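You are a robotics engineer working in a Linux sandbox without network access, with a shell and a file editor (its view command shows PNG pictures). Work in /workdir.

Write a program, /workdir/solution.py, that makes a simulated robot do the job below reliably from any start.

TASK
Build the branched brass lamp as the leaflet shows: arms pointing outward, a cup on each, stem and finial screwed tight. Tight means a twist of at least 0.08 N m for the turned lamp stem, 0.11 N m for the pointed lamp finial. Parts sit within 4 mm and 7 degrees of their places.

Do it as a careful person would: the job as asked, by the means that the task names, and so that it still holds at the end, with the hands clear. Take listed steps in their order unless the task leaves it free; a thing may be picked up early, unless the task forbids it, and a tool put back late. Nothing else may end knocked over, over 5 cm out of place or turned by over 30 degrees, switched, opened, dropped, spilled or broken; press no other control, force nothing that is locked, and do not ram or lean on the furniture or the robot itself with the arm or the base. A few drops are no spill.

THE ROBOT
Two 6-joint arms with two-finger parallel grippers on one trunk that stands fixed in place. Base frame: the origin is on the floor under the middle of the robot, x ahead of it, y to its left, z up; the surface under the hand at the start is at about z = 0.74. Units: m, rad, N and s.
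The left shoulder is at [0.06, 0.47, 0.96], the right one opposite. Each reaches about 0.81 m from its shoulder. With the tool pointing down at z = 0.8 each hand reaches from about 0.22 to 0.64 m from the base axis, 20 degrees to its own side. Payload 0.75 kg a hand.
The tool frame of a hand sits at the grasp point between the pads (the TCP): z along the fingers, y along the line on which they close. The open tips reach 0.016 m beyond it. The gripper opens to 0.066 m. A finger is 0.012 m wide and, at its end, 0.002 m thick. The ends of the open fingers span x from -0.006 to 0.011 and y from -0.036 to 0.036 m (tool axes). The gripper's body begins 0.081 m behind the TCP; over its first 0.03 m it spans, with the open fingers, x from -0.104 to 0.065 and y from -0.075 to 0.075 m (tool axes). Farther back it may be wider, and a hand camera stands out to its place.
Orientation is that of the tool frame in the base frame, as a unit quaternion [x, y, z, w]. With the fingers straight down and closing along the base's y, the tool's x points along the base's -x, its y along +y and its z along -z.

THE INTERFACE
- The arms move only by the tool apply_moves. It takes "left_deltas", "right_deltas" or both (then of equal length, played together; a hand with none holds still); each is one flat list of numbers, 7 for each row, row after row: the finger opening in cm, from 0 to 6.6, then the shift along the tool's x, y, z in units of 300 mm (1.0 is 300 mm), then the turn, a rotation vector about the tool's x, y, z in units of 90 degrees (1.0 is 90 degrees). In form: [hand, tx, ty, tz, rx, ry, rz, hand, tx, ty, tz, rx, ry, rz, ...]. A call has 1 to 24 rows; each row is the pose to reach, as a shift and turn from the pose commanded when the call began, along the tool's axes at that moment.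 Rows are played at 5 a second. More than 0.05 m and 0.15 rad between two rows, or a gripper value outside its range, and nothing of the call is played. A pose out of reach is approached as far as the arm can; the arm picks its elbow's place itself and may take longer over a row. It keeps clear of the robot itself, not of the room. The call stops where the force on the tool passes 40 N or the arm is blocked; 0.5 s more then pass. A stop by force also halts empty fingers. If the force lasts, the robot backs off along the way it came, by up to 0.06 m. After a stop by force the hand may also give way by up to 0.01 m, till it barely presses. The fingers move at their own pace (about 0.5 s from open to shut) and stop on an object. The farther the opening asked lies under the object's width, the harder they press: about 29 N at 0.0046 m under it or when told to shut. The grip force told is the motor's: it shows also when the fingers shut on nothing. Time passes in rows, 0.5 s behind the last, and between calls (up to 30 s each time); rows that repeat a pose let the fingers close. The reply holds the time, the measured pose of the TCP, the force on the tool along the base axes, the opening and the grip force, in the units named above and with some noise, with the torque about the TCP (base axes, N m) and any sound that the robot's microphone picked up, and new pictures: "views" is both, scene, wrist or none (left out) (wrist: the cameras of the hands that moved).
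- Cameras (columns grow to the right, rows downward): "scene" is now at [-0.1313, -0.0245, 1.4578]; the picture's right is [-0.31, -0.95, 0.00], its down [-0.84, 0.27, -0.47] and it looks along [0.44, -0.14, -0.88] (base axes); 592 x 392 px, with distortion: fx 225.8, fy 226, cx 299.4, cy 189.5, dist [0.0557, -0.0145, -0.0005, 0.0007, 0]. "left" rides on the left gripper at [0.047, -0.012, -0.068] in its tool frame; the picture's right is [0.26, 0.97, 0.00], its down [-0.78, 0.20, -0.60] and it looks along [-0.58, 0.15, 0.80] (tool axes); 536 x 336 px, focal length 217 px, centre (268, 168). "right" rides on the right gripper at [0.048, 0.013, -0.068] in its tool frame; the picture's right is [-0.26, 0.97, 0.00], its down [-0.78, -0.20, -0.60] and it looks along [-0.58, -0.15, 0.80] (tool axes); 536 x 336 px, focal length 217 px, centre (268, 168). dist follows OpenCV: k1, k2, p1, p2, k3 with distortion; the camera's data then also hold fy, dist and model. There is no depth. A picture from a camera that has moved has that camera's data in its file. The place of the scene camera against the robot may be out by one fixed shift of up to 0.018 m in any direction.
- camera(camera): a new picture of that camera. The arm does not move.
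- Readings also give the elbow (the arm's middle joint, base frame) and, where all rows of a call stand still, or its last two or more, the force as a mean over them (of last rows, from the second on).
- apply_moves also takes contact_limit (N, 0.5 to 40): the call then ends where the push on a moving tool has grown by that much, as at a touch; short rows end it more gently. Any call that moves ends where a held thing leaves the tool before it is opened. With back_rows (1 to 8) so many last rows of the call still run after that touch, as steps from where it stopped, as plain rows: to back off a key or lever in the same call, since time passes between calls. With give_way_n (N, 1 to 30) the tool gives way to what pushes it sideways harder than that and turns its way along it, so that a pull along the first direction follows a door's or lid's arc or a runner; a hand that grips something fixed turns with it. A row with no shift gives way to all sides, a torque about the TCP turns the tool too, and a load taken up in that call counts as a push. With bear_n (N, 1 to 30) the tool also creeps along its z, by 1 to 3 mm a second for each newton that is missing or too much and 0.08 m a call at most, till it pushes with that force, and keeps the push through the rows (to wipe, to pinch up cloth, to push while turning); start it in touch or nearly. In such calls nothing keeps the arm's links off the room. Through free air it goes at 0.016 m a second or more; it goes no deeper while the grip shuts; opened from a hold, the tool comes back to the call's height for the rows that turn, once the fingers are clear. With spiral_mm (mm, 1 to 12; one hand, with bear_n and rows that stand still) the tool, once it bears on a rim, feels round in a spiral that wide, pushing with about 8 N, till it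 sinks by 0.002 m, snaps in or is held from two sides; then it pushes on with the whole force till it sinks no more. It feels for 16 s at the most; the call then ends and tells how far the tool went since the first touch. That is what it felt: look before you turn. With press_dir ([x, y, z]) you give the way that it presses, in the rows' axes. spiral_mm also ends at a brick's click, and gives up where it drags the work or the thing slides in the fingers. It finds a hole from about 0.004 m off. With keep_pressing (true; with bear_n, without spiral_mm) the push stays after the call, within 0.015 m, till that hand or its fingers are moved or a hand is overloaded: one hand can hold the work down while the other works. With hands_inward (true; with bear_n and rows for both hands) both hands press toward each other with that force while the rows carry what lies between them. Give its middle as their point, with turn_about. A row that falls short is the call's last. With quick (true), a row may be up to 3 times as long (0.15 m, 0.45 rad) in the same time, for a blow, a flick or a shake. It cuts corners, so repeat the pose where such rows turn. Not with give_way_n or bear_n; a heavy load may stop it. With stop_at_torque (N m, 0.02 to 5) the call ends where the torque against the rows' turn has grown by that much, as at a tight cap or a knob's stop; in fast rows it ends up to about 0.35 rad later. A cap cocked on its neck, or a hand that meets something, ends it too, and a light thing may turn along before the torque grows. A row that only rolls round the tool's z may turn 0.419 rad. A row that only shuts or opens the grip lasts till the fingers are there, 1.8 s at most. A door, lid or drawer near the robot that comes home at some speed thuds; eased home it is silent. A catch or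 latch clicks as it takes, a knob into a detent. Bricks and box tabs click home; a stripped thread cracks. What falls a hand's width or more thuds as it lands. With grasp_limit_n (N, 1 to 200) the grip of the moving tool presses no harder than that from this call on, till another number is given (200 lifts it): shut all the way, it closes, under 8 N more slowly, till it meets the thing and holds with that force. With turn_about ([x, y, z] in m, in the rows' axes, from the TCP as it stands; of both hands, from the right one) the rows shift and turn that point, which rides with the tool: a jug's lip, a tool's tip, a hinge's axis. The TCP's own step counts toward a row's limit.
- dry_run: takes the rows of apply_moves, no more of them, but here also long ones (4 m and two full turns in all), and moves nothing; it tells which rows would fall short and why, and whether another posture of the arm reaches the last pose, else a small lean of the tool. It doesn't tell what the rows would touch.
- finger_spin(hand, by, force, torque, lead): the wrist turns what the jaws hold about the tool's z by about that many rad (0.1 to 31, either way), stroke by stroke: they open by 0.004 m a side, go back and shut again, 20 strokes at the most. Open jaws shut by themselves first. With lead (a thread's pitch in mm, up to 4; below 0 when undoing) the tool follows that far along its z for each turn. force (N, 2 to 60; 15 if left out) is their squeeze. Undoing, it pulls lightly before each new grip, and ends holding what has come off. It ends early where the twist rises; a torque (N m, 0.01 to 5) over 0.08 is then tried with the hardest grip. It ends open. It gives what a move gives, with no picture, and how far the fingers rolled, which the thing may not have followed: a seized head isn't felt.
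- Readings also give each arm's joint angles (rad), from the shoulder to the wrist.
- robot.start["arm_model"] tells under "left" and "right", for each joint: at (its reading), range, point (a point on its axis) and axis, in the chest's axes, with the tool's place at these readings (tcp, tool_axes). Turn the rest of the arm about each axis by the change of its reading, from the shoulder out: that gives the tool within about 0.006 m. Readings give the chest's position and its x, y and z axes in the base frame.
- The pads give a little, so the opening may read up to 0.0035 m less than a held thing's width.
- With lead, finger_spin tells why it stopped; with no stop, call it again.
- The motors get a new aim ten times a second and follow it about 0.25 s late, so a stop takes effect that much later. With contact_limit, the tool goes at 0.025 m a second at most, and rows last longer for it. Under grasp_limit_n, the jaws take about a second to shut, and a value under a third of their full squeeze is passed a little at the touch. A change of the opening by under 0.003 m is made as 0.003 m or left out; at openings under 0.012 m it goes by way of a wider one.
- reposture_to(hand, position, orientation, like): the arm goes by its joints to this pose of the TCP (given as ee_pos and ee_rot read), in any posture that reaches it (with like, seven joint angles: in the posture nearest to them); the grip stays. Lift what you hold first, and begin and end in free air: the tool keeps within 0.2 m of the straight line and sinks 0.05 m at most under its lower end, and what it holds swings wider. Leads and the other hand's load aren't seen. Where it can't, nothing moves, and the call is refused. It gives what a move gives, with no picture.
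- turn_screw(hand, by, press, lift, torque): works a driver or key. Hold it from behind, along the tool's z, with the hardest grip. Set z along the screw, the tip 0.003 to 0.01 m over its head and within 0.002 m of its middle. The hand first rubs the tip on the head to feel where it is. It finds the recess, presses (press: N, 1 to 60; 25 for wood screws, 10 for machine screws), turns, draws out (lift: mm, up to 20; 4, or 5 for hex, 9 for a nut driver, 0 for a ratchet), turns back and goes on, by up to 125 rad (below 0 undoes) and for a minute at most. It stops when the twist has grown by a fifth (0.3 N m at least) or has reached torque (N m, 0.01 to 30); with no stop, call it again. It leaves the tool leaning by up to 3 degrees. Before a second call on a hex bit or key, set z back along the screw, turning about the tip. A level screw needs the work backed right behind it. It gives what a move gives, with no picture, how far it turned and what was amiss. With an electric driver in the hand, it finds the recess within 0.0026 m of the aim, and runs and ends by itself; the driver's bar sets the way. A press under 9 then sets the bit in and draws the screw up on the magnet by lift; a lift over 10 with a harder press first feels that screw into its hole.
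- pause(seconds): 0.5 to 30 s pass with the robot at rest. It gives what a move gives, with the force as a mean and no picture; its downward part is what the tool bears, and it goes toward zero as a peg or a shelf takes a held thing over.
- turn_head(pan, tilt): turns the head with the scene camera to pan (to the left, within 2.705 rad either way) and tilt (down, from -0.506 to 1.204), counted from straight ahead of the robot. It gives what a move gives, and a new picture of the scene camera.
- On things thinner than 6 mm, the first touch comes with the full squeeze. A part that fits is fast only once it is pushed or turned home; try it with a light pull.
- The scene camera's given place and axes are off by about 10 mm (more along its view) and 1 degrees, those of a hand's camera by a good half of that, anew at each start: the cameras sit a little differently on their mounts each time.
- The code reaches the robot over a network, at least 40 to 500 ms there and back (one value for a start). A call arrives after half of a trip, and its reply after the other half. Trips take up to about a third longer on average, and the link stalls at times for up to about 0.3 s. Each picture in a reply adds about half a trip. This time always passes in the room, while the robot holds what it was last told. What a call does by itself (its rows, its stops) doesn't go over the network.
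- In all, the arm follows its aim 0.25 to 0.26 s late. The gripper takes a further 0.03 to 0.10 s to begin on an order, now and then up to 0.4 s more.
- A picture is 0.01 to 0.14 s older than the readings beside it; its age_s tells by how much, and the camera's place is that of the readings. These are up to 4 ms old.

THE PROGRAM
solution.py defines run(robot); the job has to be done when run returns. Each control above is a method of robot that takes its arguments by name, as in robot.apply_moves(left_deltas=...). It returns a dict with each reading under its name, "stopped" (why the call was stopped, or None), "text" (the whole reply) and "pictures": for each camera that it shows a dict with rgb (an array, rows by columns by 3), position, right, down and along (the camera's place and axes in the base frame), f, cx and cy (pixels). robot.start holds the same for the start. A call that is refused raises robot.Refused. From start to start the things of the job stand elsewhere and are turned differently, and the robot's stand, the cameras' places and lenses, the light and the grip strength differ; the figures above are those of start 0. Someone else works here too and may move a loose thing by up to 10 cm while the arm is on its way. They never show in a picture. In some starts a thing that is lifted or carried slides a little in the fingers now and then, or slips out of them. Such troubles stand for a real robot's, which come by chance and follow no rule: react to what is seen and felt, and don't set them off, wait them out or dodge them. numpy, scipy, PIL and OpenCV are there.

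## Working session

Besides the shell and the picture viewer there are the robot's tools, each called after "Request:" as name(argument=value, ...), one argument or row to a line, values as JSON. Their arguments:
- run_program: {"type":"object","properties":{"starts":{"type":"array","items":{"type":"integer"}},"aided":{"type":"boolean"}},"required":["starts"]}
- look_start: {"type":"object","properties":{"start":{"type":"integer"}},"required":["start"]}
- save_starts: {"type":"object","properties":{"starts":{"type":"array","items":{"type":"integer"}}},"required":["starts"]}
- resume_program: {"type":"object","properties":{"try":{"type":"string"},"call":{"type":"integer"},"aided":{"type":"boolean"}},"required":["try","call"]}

Start 0 reads:
time: 0.0
left_ee_pos: [0.3106, 0.1686, 1.0916]
left_ee_rot: [0.001, 1.0, 0.006, -0.005]
left_ft_force: [-0.1, -0.4, 0.1]
left_wrist_torque: [-0.03, 0.01, -0.01]
left_gripper_width: 0.0659
left_grasp_force: 0.2
left_joint angles: [0.876, 0.131, 0.0, 1.3, 0.002, 1.728, 0.873]
left_elbow: [0.1229, 0.3939, 1.2499]
right_ee_pos: [0.2781, -0.073, 1.0775]
right_ee_rot: [-0.002, 1.0, -0.007, -0.003]
right_ft_force: [0.2, 0.1, -0.1]
right_wrist_torque: [-0.03, -0.01, -0.04]
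right_gripper_width: 0.0659
right_grasp_force: 0.1
right_joint angles: [1.068, 0.361, 0.0, 1.016, 0.0, 1.78, 1.063]
right_elbow: [0.1382, -0.328, 1.2202]
chest position: [0.0001, -0.0, 0.9602]
chest axes: [[1.0, 0.0004, 0.0], [-0.0004, 1.0, 0.0], [0.0, 0.0, 1.0]]
head pan, tilt: [-0.312, 1.086]
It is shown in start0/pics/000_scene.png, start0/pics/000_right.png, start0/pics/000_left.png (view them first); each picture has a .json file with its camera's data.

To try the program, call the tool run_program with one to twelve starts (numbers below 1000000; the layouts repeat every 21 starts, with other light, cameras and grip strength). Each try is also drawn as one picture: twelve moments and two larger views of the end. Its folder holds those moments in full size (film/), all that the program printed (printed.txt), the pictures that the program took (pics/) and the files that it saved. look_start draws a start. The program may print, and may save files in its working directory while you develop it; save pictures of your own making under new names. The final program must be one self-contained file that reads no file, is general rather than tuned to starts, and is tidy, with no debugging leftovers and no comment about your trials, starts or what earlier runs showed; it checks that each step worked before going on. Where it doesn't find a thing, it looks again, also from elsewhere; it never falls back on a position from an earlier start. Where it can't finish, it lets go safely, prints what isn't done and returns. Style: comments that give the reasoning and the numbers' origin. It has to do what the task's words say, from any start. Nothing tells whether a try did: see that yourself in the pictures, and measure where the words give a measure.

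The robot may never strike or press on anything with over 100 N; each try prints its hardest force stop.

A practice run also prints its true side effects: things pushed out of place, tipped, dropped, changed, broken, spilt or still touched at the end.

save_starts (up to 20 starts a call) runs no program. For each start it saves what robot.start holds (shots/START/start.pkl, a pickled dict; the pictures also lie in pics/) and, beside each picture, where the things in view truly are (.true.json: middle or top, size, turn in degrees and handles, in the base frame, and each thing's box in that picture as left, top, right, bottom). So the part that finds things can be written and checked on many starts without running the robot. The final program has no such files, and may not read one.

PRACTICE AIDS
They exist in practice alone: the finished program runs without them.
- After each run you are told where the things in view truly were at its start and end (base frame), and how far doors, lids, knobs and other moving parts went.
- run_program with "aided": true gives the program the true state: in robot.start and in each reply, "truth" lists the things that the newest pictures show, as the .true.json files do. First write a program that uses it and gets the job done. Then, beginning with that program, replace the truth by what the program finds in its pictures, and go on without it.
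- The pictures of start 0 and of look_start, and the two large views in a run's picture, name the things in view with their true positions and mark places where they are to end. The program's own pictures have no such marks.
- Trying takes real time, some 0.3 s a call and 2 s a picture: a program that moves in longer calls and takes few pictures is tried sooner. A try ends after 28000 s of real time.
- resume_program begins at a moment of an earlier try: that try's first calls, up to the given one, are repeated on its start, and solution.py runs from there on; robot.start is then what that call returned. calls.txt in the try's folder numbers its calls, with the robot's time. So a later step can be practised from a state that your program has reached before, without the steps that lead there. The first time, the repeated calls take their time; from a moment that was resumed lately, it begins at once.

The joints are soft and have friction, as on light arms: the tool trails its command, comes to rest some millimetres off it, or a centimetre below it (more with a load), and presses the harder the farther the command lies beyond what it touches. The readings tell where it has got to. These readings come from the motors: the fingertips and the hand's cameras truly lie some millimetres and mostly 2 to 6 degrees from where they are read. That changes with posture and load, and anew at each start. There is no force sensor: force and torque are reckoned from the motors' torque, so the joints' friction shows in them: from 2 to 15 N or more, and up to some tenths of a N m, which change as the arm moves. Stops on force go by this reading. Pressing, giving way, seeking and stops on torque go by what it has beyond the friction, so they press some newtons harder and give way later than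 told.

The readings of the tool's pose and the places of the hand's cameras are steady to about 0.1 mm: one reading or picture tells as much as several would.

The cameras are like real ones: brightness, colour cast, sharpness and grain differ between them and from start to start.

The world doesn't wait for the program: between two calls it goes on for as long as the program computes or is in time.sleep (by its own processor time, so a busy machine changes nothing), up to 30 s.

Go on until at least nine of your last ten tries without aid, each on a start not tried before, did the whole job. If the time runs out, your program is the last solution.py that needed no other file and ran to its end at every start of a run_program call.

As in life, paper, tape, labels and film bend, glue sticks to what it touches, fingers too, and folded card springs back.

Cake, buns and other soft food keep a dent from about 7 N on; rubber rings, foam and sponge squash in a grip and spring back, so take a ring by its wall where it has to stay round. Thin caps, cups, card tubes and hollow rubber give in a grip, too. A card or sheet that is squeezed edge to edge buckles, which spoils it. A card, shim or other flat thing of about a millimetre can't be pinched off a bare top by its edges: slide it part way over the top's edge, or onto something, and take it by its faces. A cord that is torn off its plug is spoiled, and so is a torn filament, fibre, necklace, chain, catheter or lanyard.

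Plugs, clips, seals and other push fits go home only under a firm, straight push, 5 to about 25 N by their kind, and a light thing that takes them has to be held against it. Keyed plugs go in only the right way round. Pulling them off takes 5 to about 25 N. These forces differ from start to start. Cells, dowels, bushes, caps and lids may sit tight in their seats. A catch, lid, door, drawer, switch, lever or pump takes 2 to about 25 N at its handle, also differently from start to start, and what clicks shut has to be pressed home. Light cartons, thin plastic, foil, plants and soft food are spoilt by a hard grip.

```bash
cd /workdir; ls -laR . | head -50; cat start0/pics/*.json; nproc; free -g; python3 -c "import sys; print(sys.version)"; pip list 2>/dev/null
```

```text
.:
total 16
drwxr-xr-x  4 agent agent 4096 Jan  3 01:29 .
drwxr-xr-x 22 root  root  4096 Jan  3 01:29 ..
drwxr-xr-x  2 agent agent 4096 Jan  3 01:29 pics
drwxr-xr-x  3 agent agent 4096 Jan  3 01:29 start0

./pics:
total 8
drwxr-xr-x 2 agent agent 4096 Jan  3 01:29 .
drwxr-xr-x 4 agent agent 4096 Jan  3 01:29 ..

./start0:
total 12
drwxr-xr-x 3 agent agent 4096 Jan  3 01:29 .
drwxr-xr-x 4 agent agent 4096 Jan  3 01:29 ..
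drwxr-xr-x 2 agent agent 4096 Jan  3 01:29 pics

./start0/pics:
total 852
drwxr-xr-x 2 agent agent   4096 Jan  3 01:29 .
drwxr-xr-x 3 agent agent   4096 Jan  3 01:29 ..
-rw-r--r-- 1 agent agent    198 Jan  1  1970 000_left.json
-rw-r--r-- 1 agent agent 295530 Jan  1  1970 000_left.png
-rw-r--r-- 1 agent agent    199 Jan  1  1970 000_right.json
-rw-r--r-- 1 agent agent 255645 Jan  1  1970 000_right.png
-rw-r--r-- 1 agent agent    280 Jan  1  1970 000_scene.json
-rw-r--r-- 1 agent agent 291825 Jan  1  1970 000_scene.png
{"position": [0.2642, 0.1559, 1.1592], "right": [-0.2522, 0.9675, 0.0141], "down": [0.7824, 0.1953, 0.5914], "along": [0.5694, 0.1601, -0.8063], "f": 216.8, "cx": 268.0, "cy": 168.0, "age_s": 0.046}{"position": [0.2316, -0.0606, 1.1462], "right": [0.253, 0.9674, -0.0147], "down": [0.7801, -0.195, 0.5945], "along": [0.5723, -0.1619, -0.8039], "f": 216.8, "cx": 268.0, "cy": 168.0, "age_s": 0.028}{"position": [-0.1313, -0.0245, 1.4578], "right": [-0.3077, -0.9515, 0.0], "down": [-0.8418, 0.2722, -0.4661], "along": [0.4435, -0.1434, -0.8847], "f": 225.8, "cx": 299.4, "cy": 189.5, "fy": 226.0, "dist": [0.0557, -0.0145, -0.0005, 0.0007, 0], "model": "radial", "age_s": 0.042}2
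               total        used        free      shared  buff/cache   available
Mem:               3           0           3           0           0           3
Swap:              0           0           0
3.13.15 (main, Aug  5 2026, 12:25:43) [GCC 15.3.0]
```

View /workdir/start0/pics/000_scene.png

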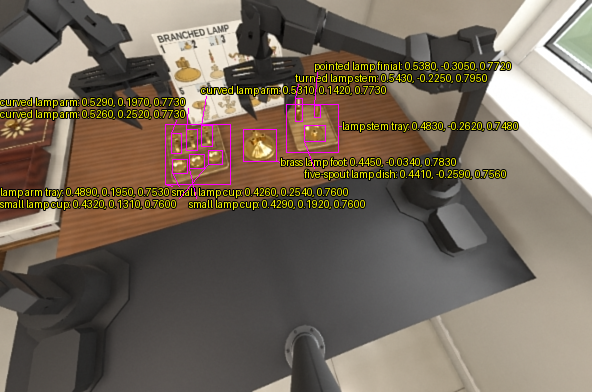

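View /workdir/start0/pics/000_right.png

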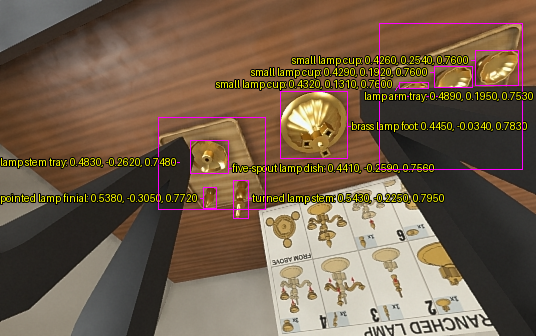

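View /workdir/start0/pics/000_left.png

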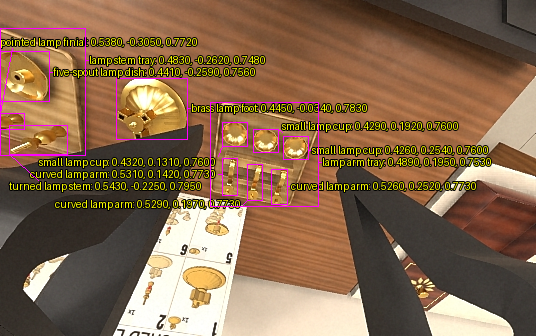

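Request:
save_starts(
  starts=[0,1,2,3,4,5,6,7,8,9,10,11,12,13,14,15,16,17,18,19],
)

```text
shots/0: start.pkl, pics/000_scene.true.json, pics/000_right.true.json, pics/000_left.true.json
shots/1: start.pkl, pics/000_scene.true.json, pics/000_right.true.json, pics/000_left.true.json
shots/2: start.pkl, pics/000_scene.true.json, pics/000_right.true.json, pics/000_left.true.json
shots/3: start.pkl, pics/000_scene.true.json, pics/000_right.true.json, pics/000_left.true.json
shots/4: start.pkl, pics/000_scene.true.json, pics/000_right.true.json, pics/000_left.true.json
shots/5: start.pkl, pics/000_scene.true.json, pics/000_right.true.json, pics/000_left.true.json
shots/6: start.pkl, pics/000_scene.true.json, pics/000_right.true.json, pics/000_left.true.json
shots/7: start.pkl, pics/000_scene.true.json, pics/000_right.true.json, pics/000_left.true.json
shots/8: start.pkl, pics/000_scene.true.json, pics/000_right.true.json, pics/000_left.true.json
shots/9: start.pkl, pics/000_scene.true.json, pics/000_right.true.json, pics/000_left.true.json
shots/10: start.pkl, pics/000_scene.true.json, pics/000_right.true.json, pics/000_left.true.json
shots/11: start.pkl, pics/000_scene.true.json, pics/000_right.true.json, pics/000_left.true.json
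shots/12: start.pkl, pics/000_scene.true.json, pics/000_right.true.json, pics/000_left.true.json
shots/13: start.pkl, pics/000_scene.true.json, pics/000_right.true.json, pics/000_left.true.json
shots/14: start.pkl, pics/000_scene.true.json, pics/000_right.true.json, pics/000_left.true.json
shots/15: start.pkl, pics/000_scene.true.json, pics/000_right.true.json, pics/000_left.true.json
shots/16: start.pkl, pics/000_scene.true.json, pics/000_right.true.json, pics/000_left.true.json
shots/17: start.pkl, pics/000_scene.true.json, pics/000_right.true.json, pics/000_left.true.json
shots/18: start.pkl, pics/000_scene.true.json, pics/000_right.true.json, pics/000_left.true.json
shots/19: start.pkl, pics/000_scene.true.json, pics/000_right.true.json, pics/000_left.true.json
```

```bash
cd /workdir; python3 -c "
import numpy, scipy, cv2, PIL
print(numpy.__version__, scipy.__version__, cv2.__version__, PIL.__version__)
try:
    import matplotlib; print(matplotlib.__version__)
except Exception as e: print(e)
"; ls shots | head -30; ls -R shots/0; cat shots/0/pics/*scene*.true.json
```

```text
2.3.5 1.16.1 4.12.0 12.3.0
No module named 'matplotlib'
0
1
10
11
12
13
14
15
16
17
18
19
2
3
4
5
6
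7
8
9
shots/0:
pics
start.pkl

shots/0/pics:
000_left.json
000_left.png
000_left.true.json
000_right.json
000_right.png
000_right.true.json
000_scene.json
000_scene.png
000_scene.true.json
{"time_s": 0.0, "things": [{"name": "brass lamp foot", "centre": [0.445, -0.034, 0.783], "size": [0.128, 0.128, 0.087], "yaw": -77.0, "tilt": 0, "foot_top_z": [0.74, 0.827], "box": [243, 129, 276, 161]}, {"name": "curved lamp arm", "centre": [0.526, 0.252, 0.773], "size": [0.083, 0.026, 0.049], "yaw": 3.0, "tilt": 0, "foot_top_z": [0.748, 0.797], "box": [171, 133, 181, 153]}, {"name": "small lamp cup", "centre": [0.426, 0.254, 0.76], "size": [0.049, 0.049, 0.03], "yaw": -87.0, "tilt": 0, "foot_top_z": [0.745, 0.775], "box": [172, 159, 187, 173]}, {"name": "curved lamp arm", "centre": [0.529, 0.197, 0.773], "size": [0.083, 0.026, 0.049], "yaw": 3.0, "tilt": 0, "foot_top_z": [0.748, 0.797], "box": [186, 129, 197, 150]}, {"name": "small lamp cup", "centre": [0.429, 0.192, 0.76], "size": [0.049, 0.049, 0.03], "yaw": -87.0, "tilt": 0, "foot_top_z": [0.745, 0.775], "box": [189, 154, 204, 168]}, {"name": "curved lamp arm", "centre": [0.531, 0.142, 0.773], "size": [0.083, 0.026, 0.049], "yaw": 3.0, "tilt": 0, "foot_top_z": [0.748, 0.797], "box": [201, 125, 212, 146]}, {"name": "small lamp cup", "centre": [0.432, 0.131, 0.76], "size": [0.049, 0.049, 0.03], "yaw": -87.0, "tilt": 0, "foot_top_z": [0.745, 0.775], "box": [208, 150, 222, 164]}, {"name": "five-spout lamp dish", "centre": [0.441, -0.259, 0.756], "size": [0.086, 0.086, 0.022], "yaw": -94.0, "tilt": 0, "foot_top_z": [0.745, 0.767], "box": [304, 125, 325, 141]}, {"name": "turned lamp stem", "centre": [0.543, -0.225, 0.795], "size": [0.025, 0.025, 0.1], "yaw": -94.0, "tilt": 0, "foot_top_z": [0.745, 0.845], "box": [295, 98, 302, 121]}, {"name":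 "pointed lamp finial", "centre": [0.538, -0.305, 0.772], "size": [0.023, 0.023, 0.054], "yaw": -94.0, "tilt": 0, "foot_top_z": [0.745, 0.799], "box": [314, 105, 320, 117]}, {"name": "lamp arm tray", "centre": [0.489, 0.195, 0.753], "size": [0.2, 0.22, 0.027], "yaw": -87.0, "tilt": 0, "foot_top_z": [0.74, 0.767], "box": [165, 124, 230, 184]}, {"name": "lamp stem tray", "centre": [0.483, -0.262, 0.748], "size": [0.17, 0.22, 0.016], "yaw": -94.0, "tilt": 0, "foot_top_z": [0.74, 0.756], "box": [286, 104, 338, 152]}]}
```

```bash
cd /workdir; cat > /tmp/a.py <<'E'
import pickle, json, numpy as np
s=pickle.load(open('shots/0/start.pkl','rb'))
for k,v in s.items():
    if k=='pictures':
        for c,p in v.items(): print(c,{kk:(vv.shape if hasattr(vv,'shape') else vv) for kk,vv in p.items()})
    else: print(k,':',v)
for i in range(20):
    t=json.load(open(f'shots/{i}/pics/000_scene.true.json'))
    s=pickle.load(open(f'shots/{i}/start.pkl','rb'))
    print('---',i, s['left_ee_pos'],s['right_ee_pos'], s['pictures']['scene']['position'])
    for x in t['things']:
        print('  ',x['name'],x['centre'],x['size'],x['yaw'],x['foot_top_z'])
E
python3 /tmp/a.py | head -150
```

```text
stopped : None
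text : time: 0.0
left_ee_pos: [0.3106, 0.1686, 1.0916]
left_ee_rot: [0.001, 1.0, 0.006, -0.005]
left_ft_force: [-0.1, -0.4, 0.1]
left_wrist_torque: [-0.03, 0.01, -0.01]
left_gripper_width: 0.0659
left_grasp_force: 0.2
left_joint angles: [0.876, 0.131, 0.0, 1.3, 0.002, 1.728, 0.873]
left_elbow: [0.1229, 0.3939, 1.2499]
right_ee_pos: [0.2781, -0.073, 1.0775]
right_ee_rot: [-0.002, 1.0, -0.007, -0.003]
right_ft_force: [0.2, 0.1, -0.1]
right_wrist_torque: [-0.03, -0.01, -0.04]
right_gripper_width: 0.0659
right_grasp_force: 0.1
right_joint angles: [1.068, 0.361, 0.0, 1.016, 0.0, 1.78, 1.063]
right_elbow: [0.1382, -0.328, 1.2202]
chest position: [0.0001, -0.0, 0.9602]
chest axes: [[1.0, 0.0004, 0.0], [-0.0004, 1.0, 0.0], [0.0, 0.0, 1.0]]
head pan, tilt: [-0.312, 1.086]
time : 0.0
left_ee_pos : [0.3106, 0.1686, 1.0916]
left_ee_rot : [0.001, 1.0, 0.006, -0.005]
left_ft_force : [-0.1, -0.4, 0.1]
left_wrist_torque : [-0.03, 0.01, -0.01]
left_gripper_width : 0.0659
left_grasp_force : 0.2
left_joint angles : [0.876, 0.131, 0.0, 1.3, 0.002, 1.728, 0.873]
left_elbow : [0.1229, 0.3939, 1.2499]
right_ee_pos : [0.2781, -0.073, 1.0775]
right_ee_rot : [-0.002, 1.0, -0.007, -0.003]
right_ft_force : [0.2, 0.1, -0.1]
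right_wrist_torque : [-0.03, -0.01, -0.04]
right_gripper_width : 0.0659
right_grasp_force : 0.1
right_joint angles : [1.068, 0.361, 0.0, 1.016, 0.0, 1.78, 1.063]
right_elbow : [0.1382, -0.328, 1.2202]
chest position : [0.0001, -0.0, 0.9602]
chest axes : [[1.0, 0.0004, 0.0], [-0.0004, 1.0, 0.0], [0.0, 0.0, 1.0]]
head pan, tilt : [-0.312, 1.086]
scene {'position': (3,), 'right': (3,), 'down': (3,), 'along': (3,), 'f': 225.8, 'cx': 299.4, 'cy': 189.5, 'fy': 226.0, 'dist': (5,), 'model': 'radial', 'age_s': 0.042, 'rgb': (392, 592, 3)}
right {'position': (3,), 'right': (3,), 'down': (3,), 'along': (3,), 'f': 216.8, 'cx': 268.0, 'cy': 168.0, 'age_s': 0.028, 'rgb': (336, 536, 3)}
left {'position': (3,), 'right': (3,), 'down': (3,), 'along': (3,), 'f': 216.8, 'cx': 268.0, 'cy': 168.0, 'age_s': 0.046, 'rgb': (336, 536, 3)}
arm_model : {'left': {'at': [0.87703, 0.13125, 0.0, 1.29975, 0.00157, 1.72735, 0.87336], 'range': [[-3.05433, 3.05433], [-1.81514, 1.22173], [0.0, 0.0], [0.03491, 3.10669], [-3.05433, 3.05433], [-1.8326, 2.19911], [-3.05433, 3.05433]], 'point': [[0.06, 0.47, -0.0481], [0.06, 0.47, 0.0], [0.06, 0.47, 0.0], [0.1229, 0.3944, 0.2896], [0.2495, 0.2422, 0.3175], [0.3128, 0.166, 0.3314], [0.3116, 0.1673, 0.2267]], 'axis': [[0.0, 0.0, -1.0], [0.7688, 0.6395, 0.0], [0.0, 0.0, 0.0], [0.7688, 0.6395, 0.0], [-0.6332, 0.7613, -0.1393], [0.7689, 0.6393, -0.0015], [0.0119, -0.012, 0.9999]], 'slides': [False, False, False, False, False, False, False], 'tcp': [0.3105, 0.1684, 0.1317], 'tool_axes': [[-0.9999, 0.0029, 0.0111], [0.003, 0.9999, 0.0119], [-0.0111, 0.012, -0.9999]]}, 'right': {'at': [1.06832, 0.36111, 0.0, 1.01631, 0.00035, 1.78041, 1.0636], 'range': [[-3.05433, 3.05433], [-1.81514, 1.22173], [0.0, 0.0], [0.03491, 3.10669], [-3.05433, 3.05433], [-1.8326, 2.19911], [-3.05433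, 3.05433]], 'point': [[0.06, -0.47, -0.048], [0.06, -0.47, 0.0], [0.06, -0.47, 0.0], [0.1379, -0.3283, 0.2596], [0.2324, -0.1563, 0.2981], [0.2797, -0.0703, 0.3173], [0.2788, -0.0718, 0.2125]], 'axis': [[0.0, 0.0, 1.0], [-0.8764, 0.4817, 0.0], [0.0, 0.0, 0.0], [-0.8764, 0.4817, 0.0], [0.4727, 0.86, 0.1922], [-0.8764, 0.4816, 0.0004], [-0.0082, -0.014, -0.9999]], 'slides': [False, False, False, False, False, False, False], 'tcp': [0.2781, -0.0731, 0.1176], 'tool_axes': [[-1.0, -0.004, 0.0074], [-0.0041, 0.9999, -0.014], [-0.0074, -0.014, -0.9999]]}}
--- 0 [0.3106, 0.1686, 1.0916] [0.2781, -0.073, 1.0775] [-0.1313 -0.0245  1.4578]
   brass lamp foot [0.445, -0.034, 0.783] [0.128, 0.128, 0.087] -77.0 [0.74, 0.827]
   curved lamp arm [0.526, 0.252, 0.773] [0.083, 0.026, 0.049] 3.0 [0.748, 0.797]
   small lamp cup [0.426, 0.254, 0.76] [0.049, 0.049, 0.03] -87.0 [0.745, 0.775]
   curved lamp arm [0.529, 0.197, 0.773] [0.083, 0.026, 0.049] 3.0 [0.748, 0.797]
   small lamp cup [0.429, 0.192, 0.76] [0.049, 0.049, 0.03] -87.0 [0.745, 0.775]
   curved lamp arm [0.531, 0.142, 0.773] [0.083, 0.026, 0.049] 3.0 [0.748, 0.797]
   small lamp cup [0.432, 0.131, 0.76] [0.049, 0.049, 0.03] -87.0 [0.745, 0.775]
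   five-spout lamp dish [0.441, -0.259, 0.756] [0.086, 0.086, 0.022] -94.0 [0.745, 0.767]
   turned lamp stem [0.543, -0.225, 0.795] [0.025, 0.025, 0.1] -94.0 [0.745, 0.845]
   pointed lamp finial [0.538, -0.305, 0.772] [0.023, 0.023, 0.054] -94.0 [0.745, 0.799]
   lamp arm tray [0.489, 0.195, 0.753] [0.2, 0.22, 0.027] -87.0 [0.74, 0.767]
   lamp stem tray [0.483, -0.262, 0.748] [0.17, 0.22, 0.016] -94.0 [0.74, 0.756]
--- 1 [0.3484, 0.0482, 1.0058] [0.3426, -0.2396, 1.0887] [-0.1128 -0.0309  1.4778]
   brass lamp foot [0.444, -0.23, 0.783] [0.128, 0.128, 0.087] -107.0 [0.74, 0.827]
   curved lamp arm [0.537, 0.065, 0.773] [0.083, 0.026, 0.049] -5.0 [0.748, 0.797]
   small lamp cup [0.439, 0.081, 0.76] [0.049, 0.049, 0.03] -95.0 [0.745, 0.775]
   curved lamp arm [0.532, 0.01, 0.773] [0.083, 0.026, 0.049] -5.0 [0.748, 0.797]
   small lamp cup [0.433, 0.019, 0.76] [0.049, 0.049, 0.03] -95.0 [0.745, 0.775]
   curved lamp arm [0.527, -0.045, 0.773] [0.083, 0.026, 0.049] -5.0 [0.748, 0.797]
   small lamp cup [0.427, -0.042, 0.76] [0.049, 0.049, 0.03] -95.0 [0.745, 0.775]
   five-spout lamp dish [0.451, -0.421, 0.756] [0.086, 0.086, 0.022] -90.0 [0.745, 0.767]
   turned lamp stem [0.552, -0.381, 0.795] [0.025, 0.025, 0.1] -90.0 [0.745, 0.845]
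   pointed lamp finial [0.551, -0.461, 0.772] [0.023, 0.023, 0.054] -90.0 [0.745, 0.799]
   lamp arm tray [0.493, 0.014, 0.753] [0.2, 0.22, 0.027] -95.0 [0.74, 0.767]
   lamp stem tray [0.493, -0.421, 0.748] [0.17, 0.22, 0.016] -90.0 [0.74, 0.756]
--- 2 [0.3117, 0.1672, 1.0904] [0.2802, -0.6219, 1.0548] [-0.1026  0.0184  1.4877]
   brass lamp foot [0.501, -0.017, 0.783] [0.128, 0.128, 0.087] -114.0 [0.74, 0.827]
   curved lamp arm [0.586, 0.269, 0.773] [0.083, 0.026, 0.049] -5.0 [0.748, 0.797]
   small lamp cup [0.487, 0.284, 0.76] [0.049, 0.049, 0.03] -95.0 [0.745, 0.775]
   curved lamp arm [0.581, 0.214, 0.773] [0.083, 0.026, 0.049] -5.0 [0.748, 0.797]
   small lamp cup [0.482, 0.222, 0.76] [0.049, 0.049, 0.03] -95.0 [0.745, 0.775]
   curved lamp arm [0.577, 0.16, 0.773] [0.083, 0.026, 0.049] -5.0 [0.748, 0.797]
   small lamp cup [0.477, 0.161, 0.76] [0.049, 0.049, 0.03] -95.0 [0.745, 0.775]
   five-spout lamp dish [0.493, -0.259, 0.756] [0.086, 0.086, 0.022] -71.0 [0.745, 0.767]
   turned lamp stem [0.575, -0.189, 0.795] [0.025, 0.025, 0.1] -71.0 [0.745, 0.845]
   pointed lamp finial [0.6, -0.265, 0.772] [0.023, 0.023, 0.054] -71.0 [0.745, 0.799]
   lamp arm tray [0.542, 0.217, 0.753] [0.2, 0.22, 0.027] -95.0 [0.74, 0.767]
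--- 3 [0.3249, 0.1383, 1.0301] [0.3894, -0.146, 0.9619] [-0.0994 -0.0167  1.4924]
   brass lamp foot [0.536, -0.046, 0.783] [0.128, 0.128, 0.087] -106.0 [0.74, 0.827]
   curved lamp arm [0.573, 0.255, 0.773] [0.083, 0.026, 0.049] 6.0 [0.748, 0.797]
   small lamp cup [0.473, 0.252, 0.76] [0.049, 0.049, 0.03] -84.0 [0.745, 0.775]
   curved lamp arm [0.578, 0.201, 0.773] [0.083, 0.026, 0.049] 6.0 [0.748, 0.797]
   small lamp cup [0.479, 0.191, 0.76] [0.049, 0.049, 0.03] -84.0 [0.745, 0.775]
   curved lamp arm [0.584, 0.146, 0.773] [0.083, 0.026, 0.049] 6.0 [0.748, 0.797]
   small lamp cup [0.486, 0.129, 0.76] [0.049, 0.049, 0.03] -84.0 [0.745, 0.775]
   five-spout lamp dish [0.504, -0.24, 0.756] [0.086, 0.086, 0.022] -92.0 [0.745, 0.767]
   turned lamp stem [0.606, -0.204, 0.795] [0.025, 0.025, 0.1] -92.0 [0.745, 0.845]
   pointed lamp finial [0.603, -0.284, 0.772] [0.023, 0.023, 0.054] -92.0 [0.745, 0.799]
   lamp stem tray [0.546, -0.241, 0.748] [0.17, 0.22, 0.016] -92.0 [0.74, 0.756]
   lamp arm tray [0.539, 0.197, 0.753] [0.2, 0.22, 0.027] -84.0 [0.74, 0.767]
   branched lamp leaflet [0.805, -0.04, 0.873] [0.42, 0.193, 0.265] -97.0 [0.74, 1.005]
--- 4 [0.3453, 0.0676, 0.9619] [0.3492, -0.2275, 1.0051] [-0.1007 -0.0195  1.4911]
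   brass lamp foot [0.468, -0.182, 0.783] [0.128, 0.128, 0.087] -77.0 [0.74, 0.827]
   curved lamp arm [0.518, 0.123, 0.773] [0.083, 0.026, 0.049] 4.0 [0.748, 0.797]
   small lamp cup [0.419, 0.122, 0.76] [0.049, 0.049, 0.03] -86.0 [0.745, 0.775]
   curved lamp arm [0.523, 0.068, 0.773] [0.083, 0.026, 0.049] 4.0 [0.748, 0.797]
   small lamp cup [0.423, 0.061, 0.76] [0.049, 0.049, 0.03] -86.0 [0.745, 0.775]
   curved lamp arm [0.527, 0.014, 0.773] [0.083, 0.026, 0.049] 4.0 [0.748, 0.797]
   small lamp cup [0.428, 0.0, 0.76] [0.049, 0.049, 0.03] -86.0 [0.745, 0.775]
   five-spout lamp dish [0.447, -0.407, 0.756] [0.086, 0.086, 0.022] -91.0 [0.745, 0.767]
   turned lamp stem [0.548, -0.369, 0.795] [0.025, 0.025, 0.1] -91.0 [0.745, 0.845]
   pointed lamp finial [0.546, -0.449, 0.772] [0.023, 0.023, 0.054] -91.0 [0.745, 0.799]
   lamp arm tray [0.483, 0.066, 0.753] [0.2, 0.22, 0.027] -86.0 [0.74, 0.767]
   lamp stem tray [0.489, -0.408, 0.748] [0.17, 0.22, 0.016] -91.0 [0.74, 0.756]
   branched lamp leaflet [0.73, -0.158, 0.873] [0.42, 0.193, 0.265] -86.0 [0.74, 1.005]
--- 5 [0.347, 0.0592, 0.9615] [0.4265, -0.4046, 1.0685] [-0.1209 -0.0218  1.4662]
   brass lamp foot [0.449, -0.22, 0.783] [0.128, 0.128, 0.087] -69.0 [0.74, 0.827]
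   curved lamp arm [0.535, 0.05, 0.773] [0.083, 0.026, 0.049] -10.0 [0.748, 0.797]
   small lamp cup [0.438, 0.075, 0.76] [0.049, 0.049, 0.03] -100.0 [0.745, 0.775]
   curved lamp arm [0.525, -0.004, 0.773] [0.083, 0.026, 0.049] -10.0 [0.748, 0.797]
   small lamp cup [0.427, 0.014, 0.76] [0.049, 0.049, 0.03] -100.0 [0.745, 0.775]
   curved lamp arm [0.515, -0.058, 0.773] [0.083, 0.026, 0.049] -10.0 [0.748, 0.797]
   small lamp cup [0.416, -0.046, 0.76] [0.049, 0.049, 0.03] -100.0 [0.745, 0.775]
   five-spout lamp dish [0.442, -0.467, 0.756] [0.086, 0.086, 0.022] -66.0 [0.745, 0.767]
   turned lamp stem [0.517, -0.389, 0.795] [0.025, 0.025, 0.1] -66.0 [0.745, 0.845]
   pointed lamp finial [0.55, -0.462, 0.772] [0.023, 0.023, 0.054] -66.0 [0.745, 0.799]
   lamp arm tray [0.486, 0.003, 0.753] [0.2, 0.22, 0.027] -100.0 [0.74, 0.767]
   lamp stem tray [0.481, -0.449, 0.748] [0.17, 0.22, 0.016] -66.0 [0.74, 0.756]
   branched lamp leaflet [0.752, -0.228, 0.873] [0.42, 0.193, 0.265] -87.0 [0.74, 1.005]
--- 6 [0.2759, 0.0853, 1.0626] [0.3489, -0.2288, 1.0335] [-0.1236 -0.0289  1.4656]
   brass lamp foot [0.471, -0.176, 0.783] [0.128, 0.128, 0.087] -81.0 [0.74, 0.827]
   curved lamp arm [0.51, 0.132, 0.773] [0.083, 0.026, 0.049] 8.0 [0.748, 0.797]
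   small lamp cup [0.411, 0.124, 0.76] [0.049, 0.049, 0.03] -82.0 [0.745, 0.775]
   curved lamp arm [0.518, 0.077, 0.773] [0.083, 0.026, 0.049] 8.0 [0.748, 0.797]
   small lamp cup [0.419, 0.063, 0.76] [0.049, 0.049, 0.03] -82.0 [0.745, 0.775]
   curved lamp arm [0.526, 0.023, 0.773] [0.083, 0.026, 0.049] 8.0 [0.748, 0.797]
   small lamp cup [0.428, 0.002, 0.76] [0.049, 0.049, 0.03] -82.0 [0.745, 0.775]
   five-spout lamp dish [0.446, -0.379, 0.756] [0.086, 0.086, 0.022] -89.0 [0.745, 0.767]
   turned lamp stem [0.545, -0.337, 0.795] [0.025, 0.025, 0.1] -89.0 [0.745, 0.845]
   pointed lamp finial [0.547, -0.417, 0.772] [0.023, 0.023, 0.054] -89.0 [0.745, 0.799]
   lamp stem tray [0.488, -0.378, 0.748] [0.17, 0.22, 0.016] -89.0 [0.74, 0.756]
   lamp arm tray [0.479, 0.072, 0.753] [0.2, 0.22, 0.027] -82.0 [0.74, 0.767]
   branched lamp leaflet [0.74, -0.149, 0.873] [0.42, 0.193, 0.265] -94.0 [0.74, 1.005]
--- 7 [0.3233, 0.1398, 0.9897] [0.3654, -0.2009, 1.0157] [-0.1213 -0.0356  1.4703]
   brass lamp foot [0.533, -0.144, 0.783] [0.128, 0.128, 0.087] -56.0 [0.74, 0.827]
   curved lamp arm [0.569, 0.185, 0.773] [0.083, 0.026, 0.049] 2.0 [0.748, 0.797]
   small lamp cup [0.47, 0.188, 0.76] [0.049, 0.049, 0.03] -88.0 [0.745, 0.775]
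   curved lamp arm [0.571, 0.13, 0.773] [0.083, 0.026, 0.049] 2.0 [0.748, 0.797]
   small lamp cup [0.472, 0.127, 0.76] [0.049, 0.049, 0.03] -88.0 [0.745, 0.775]
   curved lamp arm [0.573, 0.075, 0.773] [0.083, 0.026, 0.049] 2.0 [0.748, 0.797]
   small lamp cup [0.473, 0.065, 0.76] [0.049, 0.049, 0.03] -88.0 [0.745, 0.775]
   five-spout lamp dish [0.492, -0.365, 0.756] [0.086, 0.086, 0.022] -89.0 [0.745, 0.767]
   turned lamp stem [0.592, -0.323, 0.795] [0.025, 0.025, 0.1] -89.0 [0.745, 0.845]
   pointed lamp finial [0.593, -0.403, 0.772] [0.023, 0.023, 0.054] -89.0 [0.745, 0.799]Traceback (most recent call last):
  File "/tmp/a.py", line 12, in <module>
    print('  ',x['name'],x['centre'],x['size'],x['yaw'],x['foot_top_z'])
    ~~~~~^^^^^^^^^^^^^^^^^^^^^^^^^^^^^^^^^^^^^^^^^^^^^^^^^^^^^^^^^^^^^^^
BrokenPipeError: [Errno 32] Broken pipe
```

```bash
cd /workdir; mkdir -p view; cat > /tmp/b.py <<'E'
import cv2, numpy as np
ims=[cv2.imread(f'shots/{i}/pics/000_scene.png') for i in range(12)]
print([i.shape for i in ims])
H=max(i.shape[0] for i in ims);W=max(i.shape[1] for i in ims)
ims=[cv2.copyMakeBorder(i,0,H-i.shape[0],0,W-i.shape[1],0) for i in ims]
cv2.imwrite('view/a.png',np.vstack([np.hstack(ims[r*3:r*3+3]) for r in range(4)]))
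a=cv2.imread('shots/0/pics/000_right.png')
cv2.imwrite('view/b.png',cv2.resize(a[::-1,::-1],None,fx=3,fy=3,interpolation=cv2.INTER_CUBIC))
E
python3 /tmp/b.py
```

```text
[(392, 592, 3), (392, 592, 3), (392, 592, 3), (392, 592, 3), (392, 592, 3), (392, 592, 3), (392, 592, 3), (392, 592, 3), (392, 592, 3), (392, 592, 3), (392, 592, 3), (392, 592, 3)]
```

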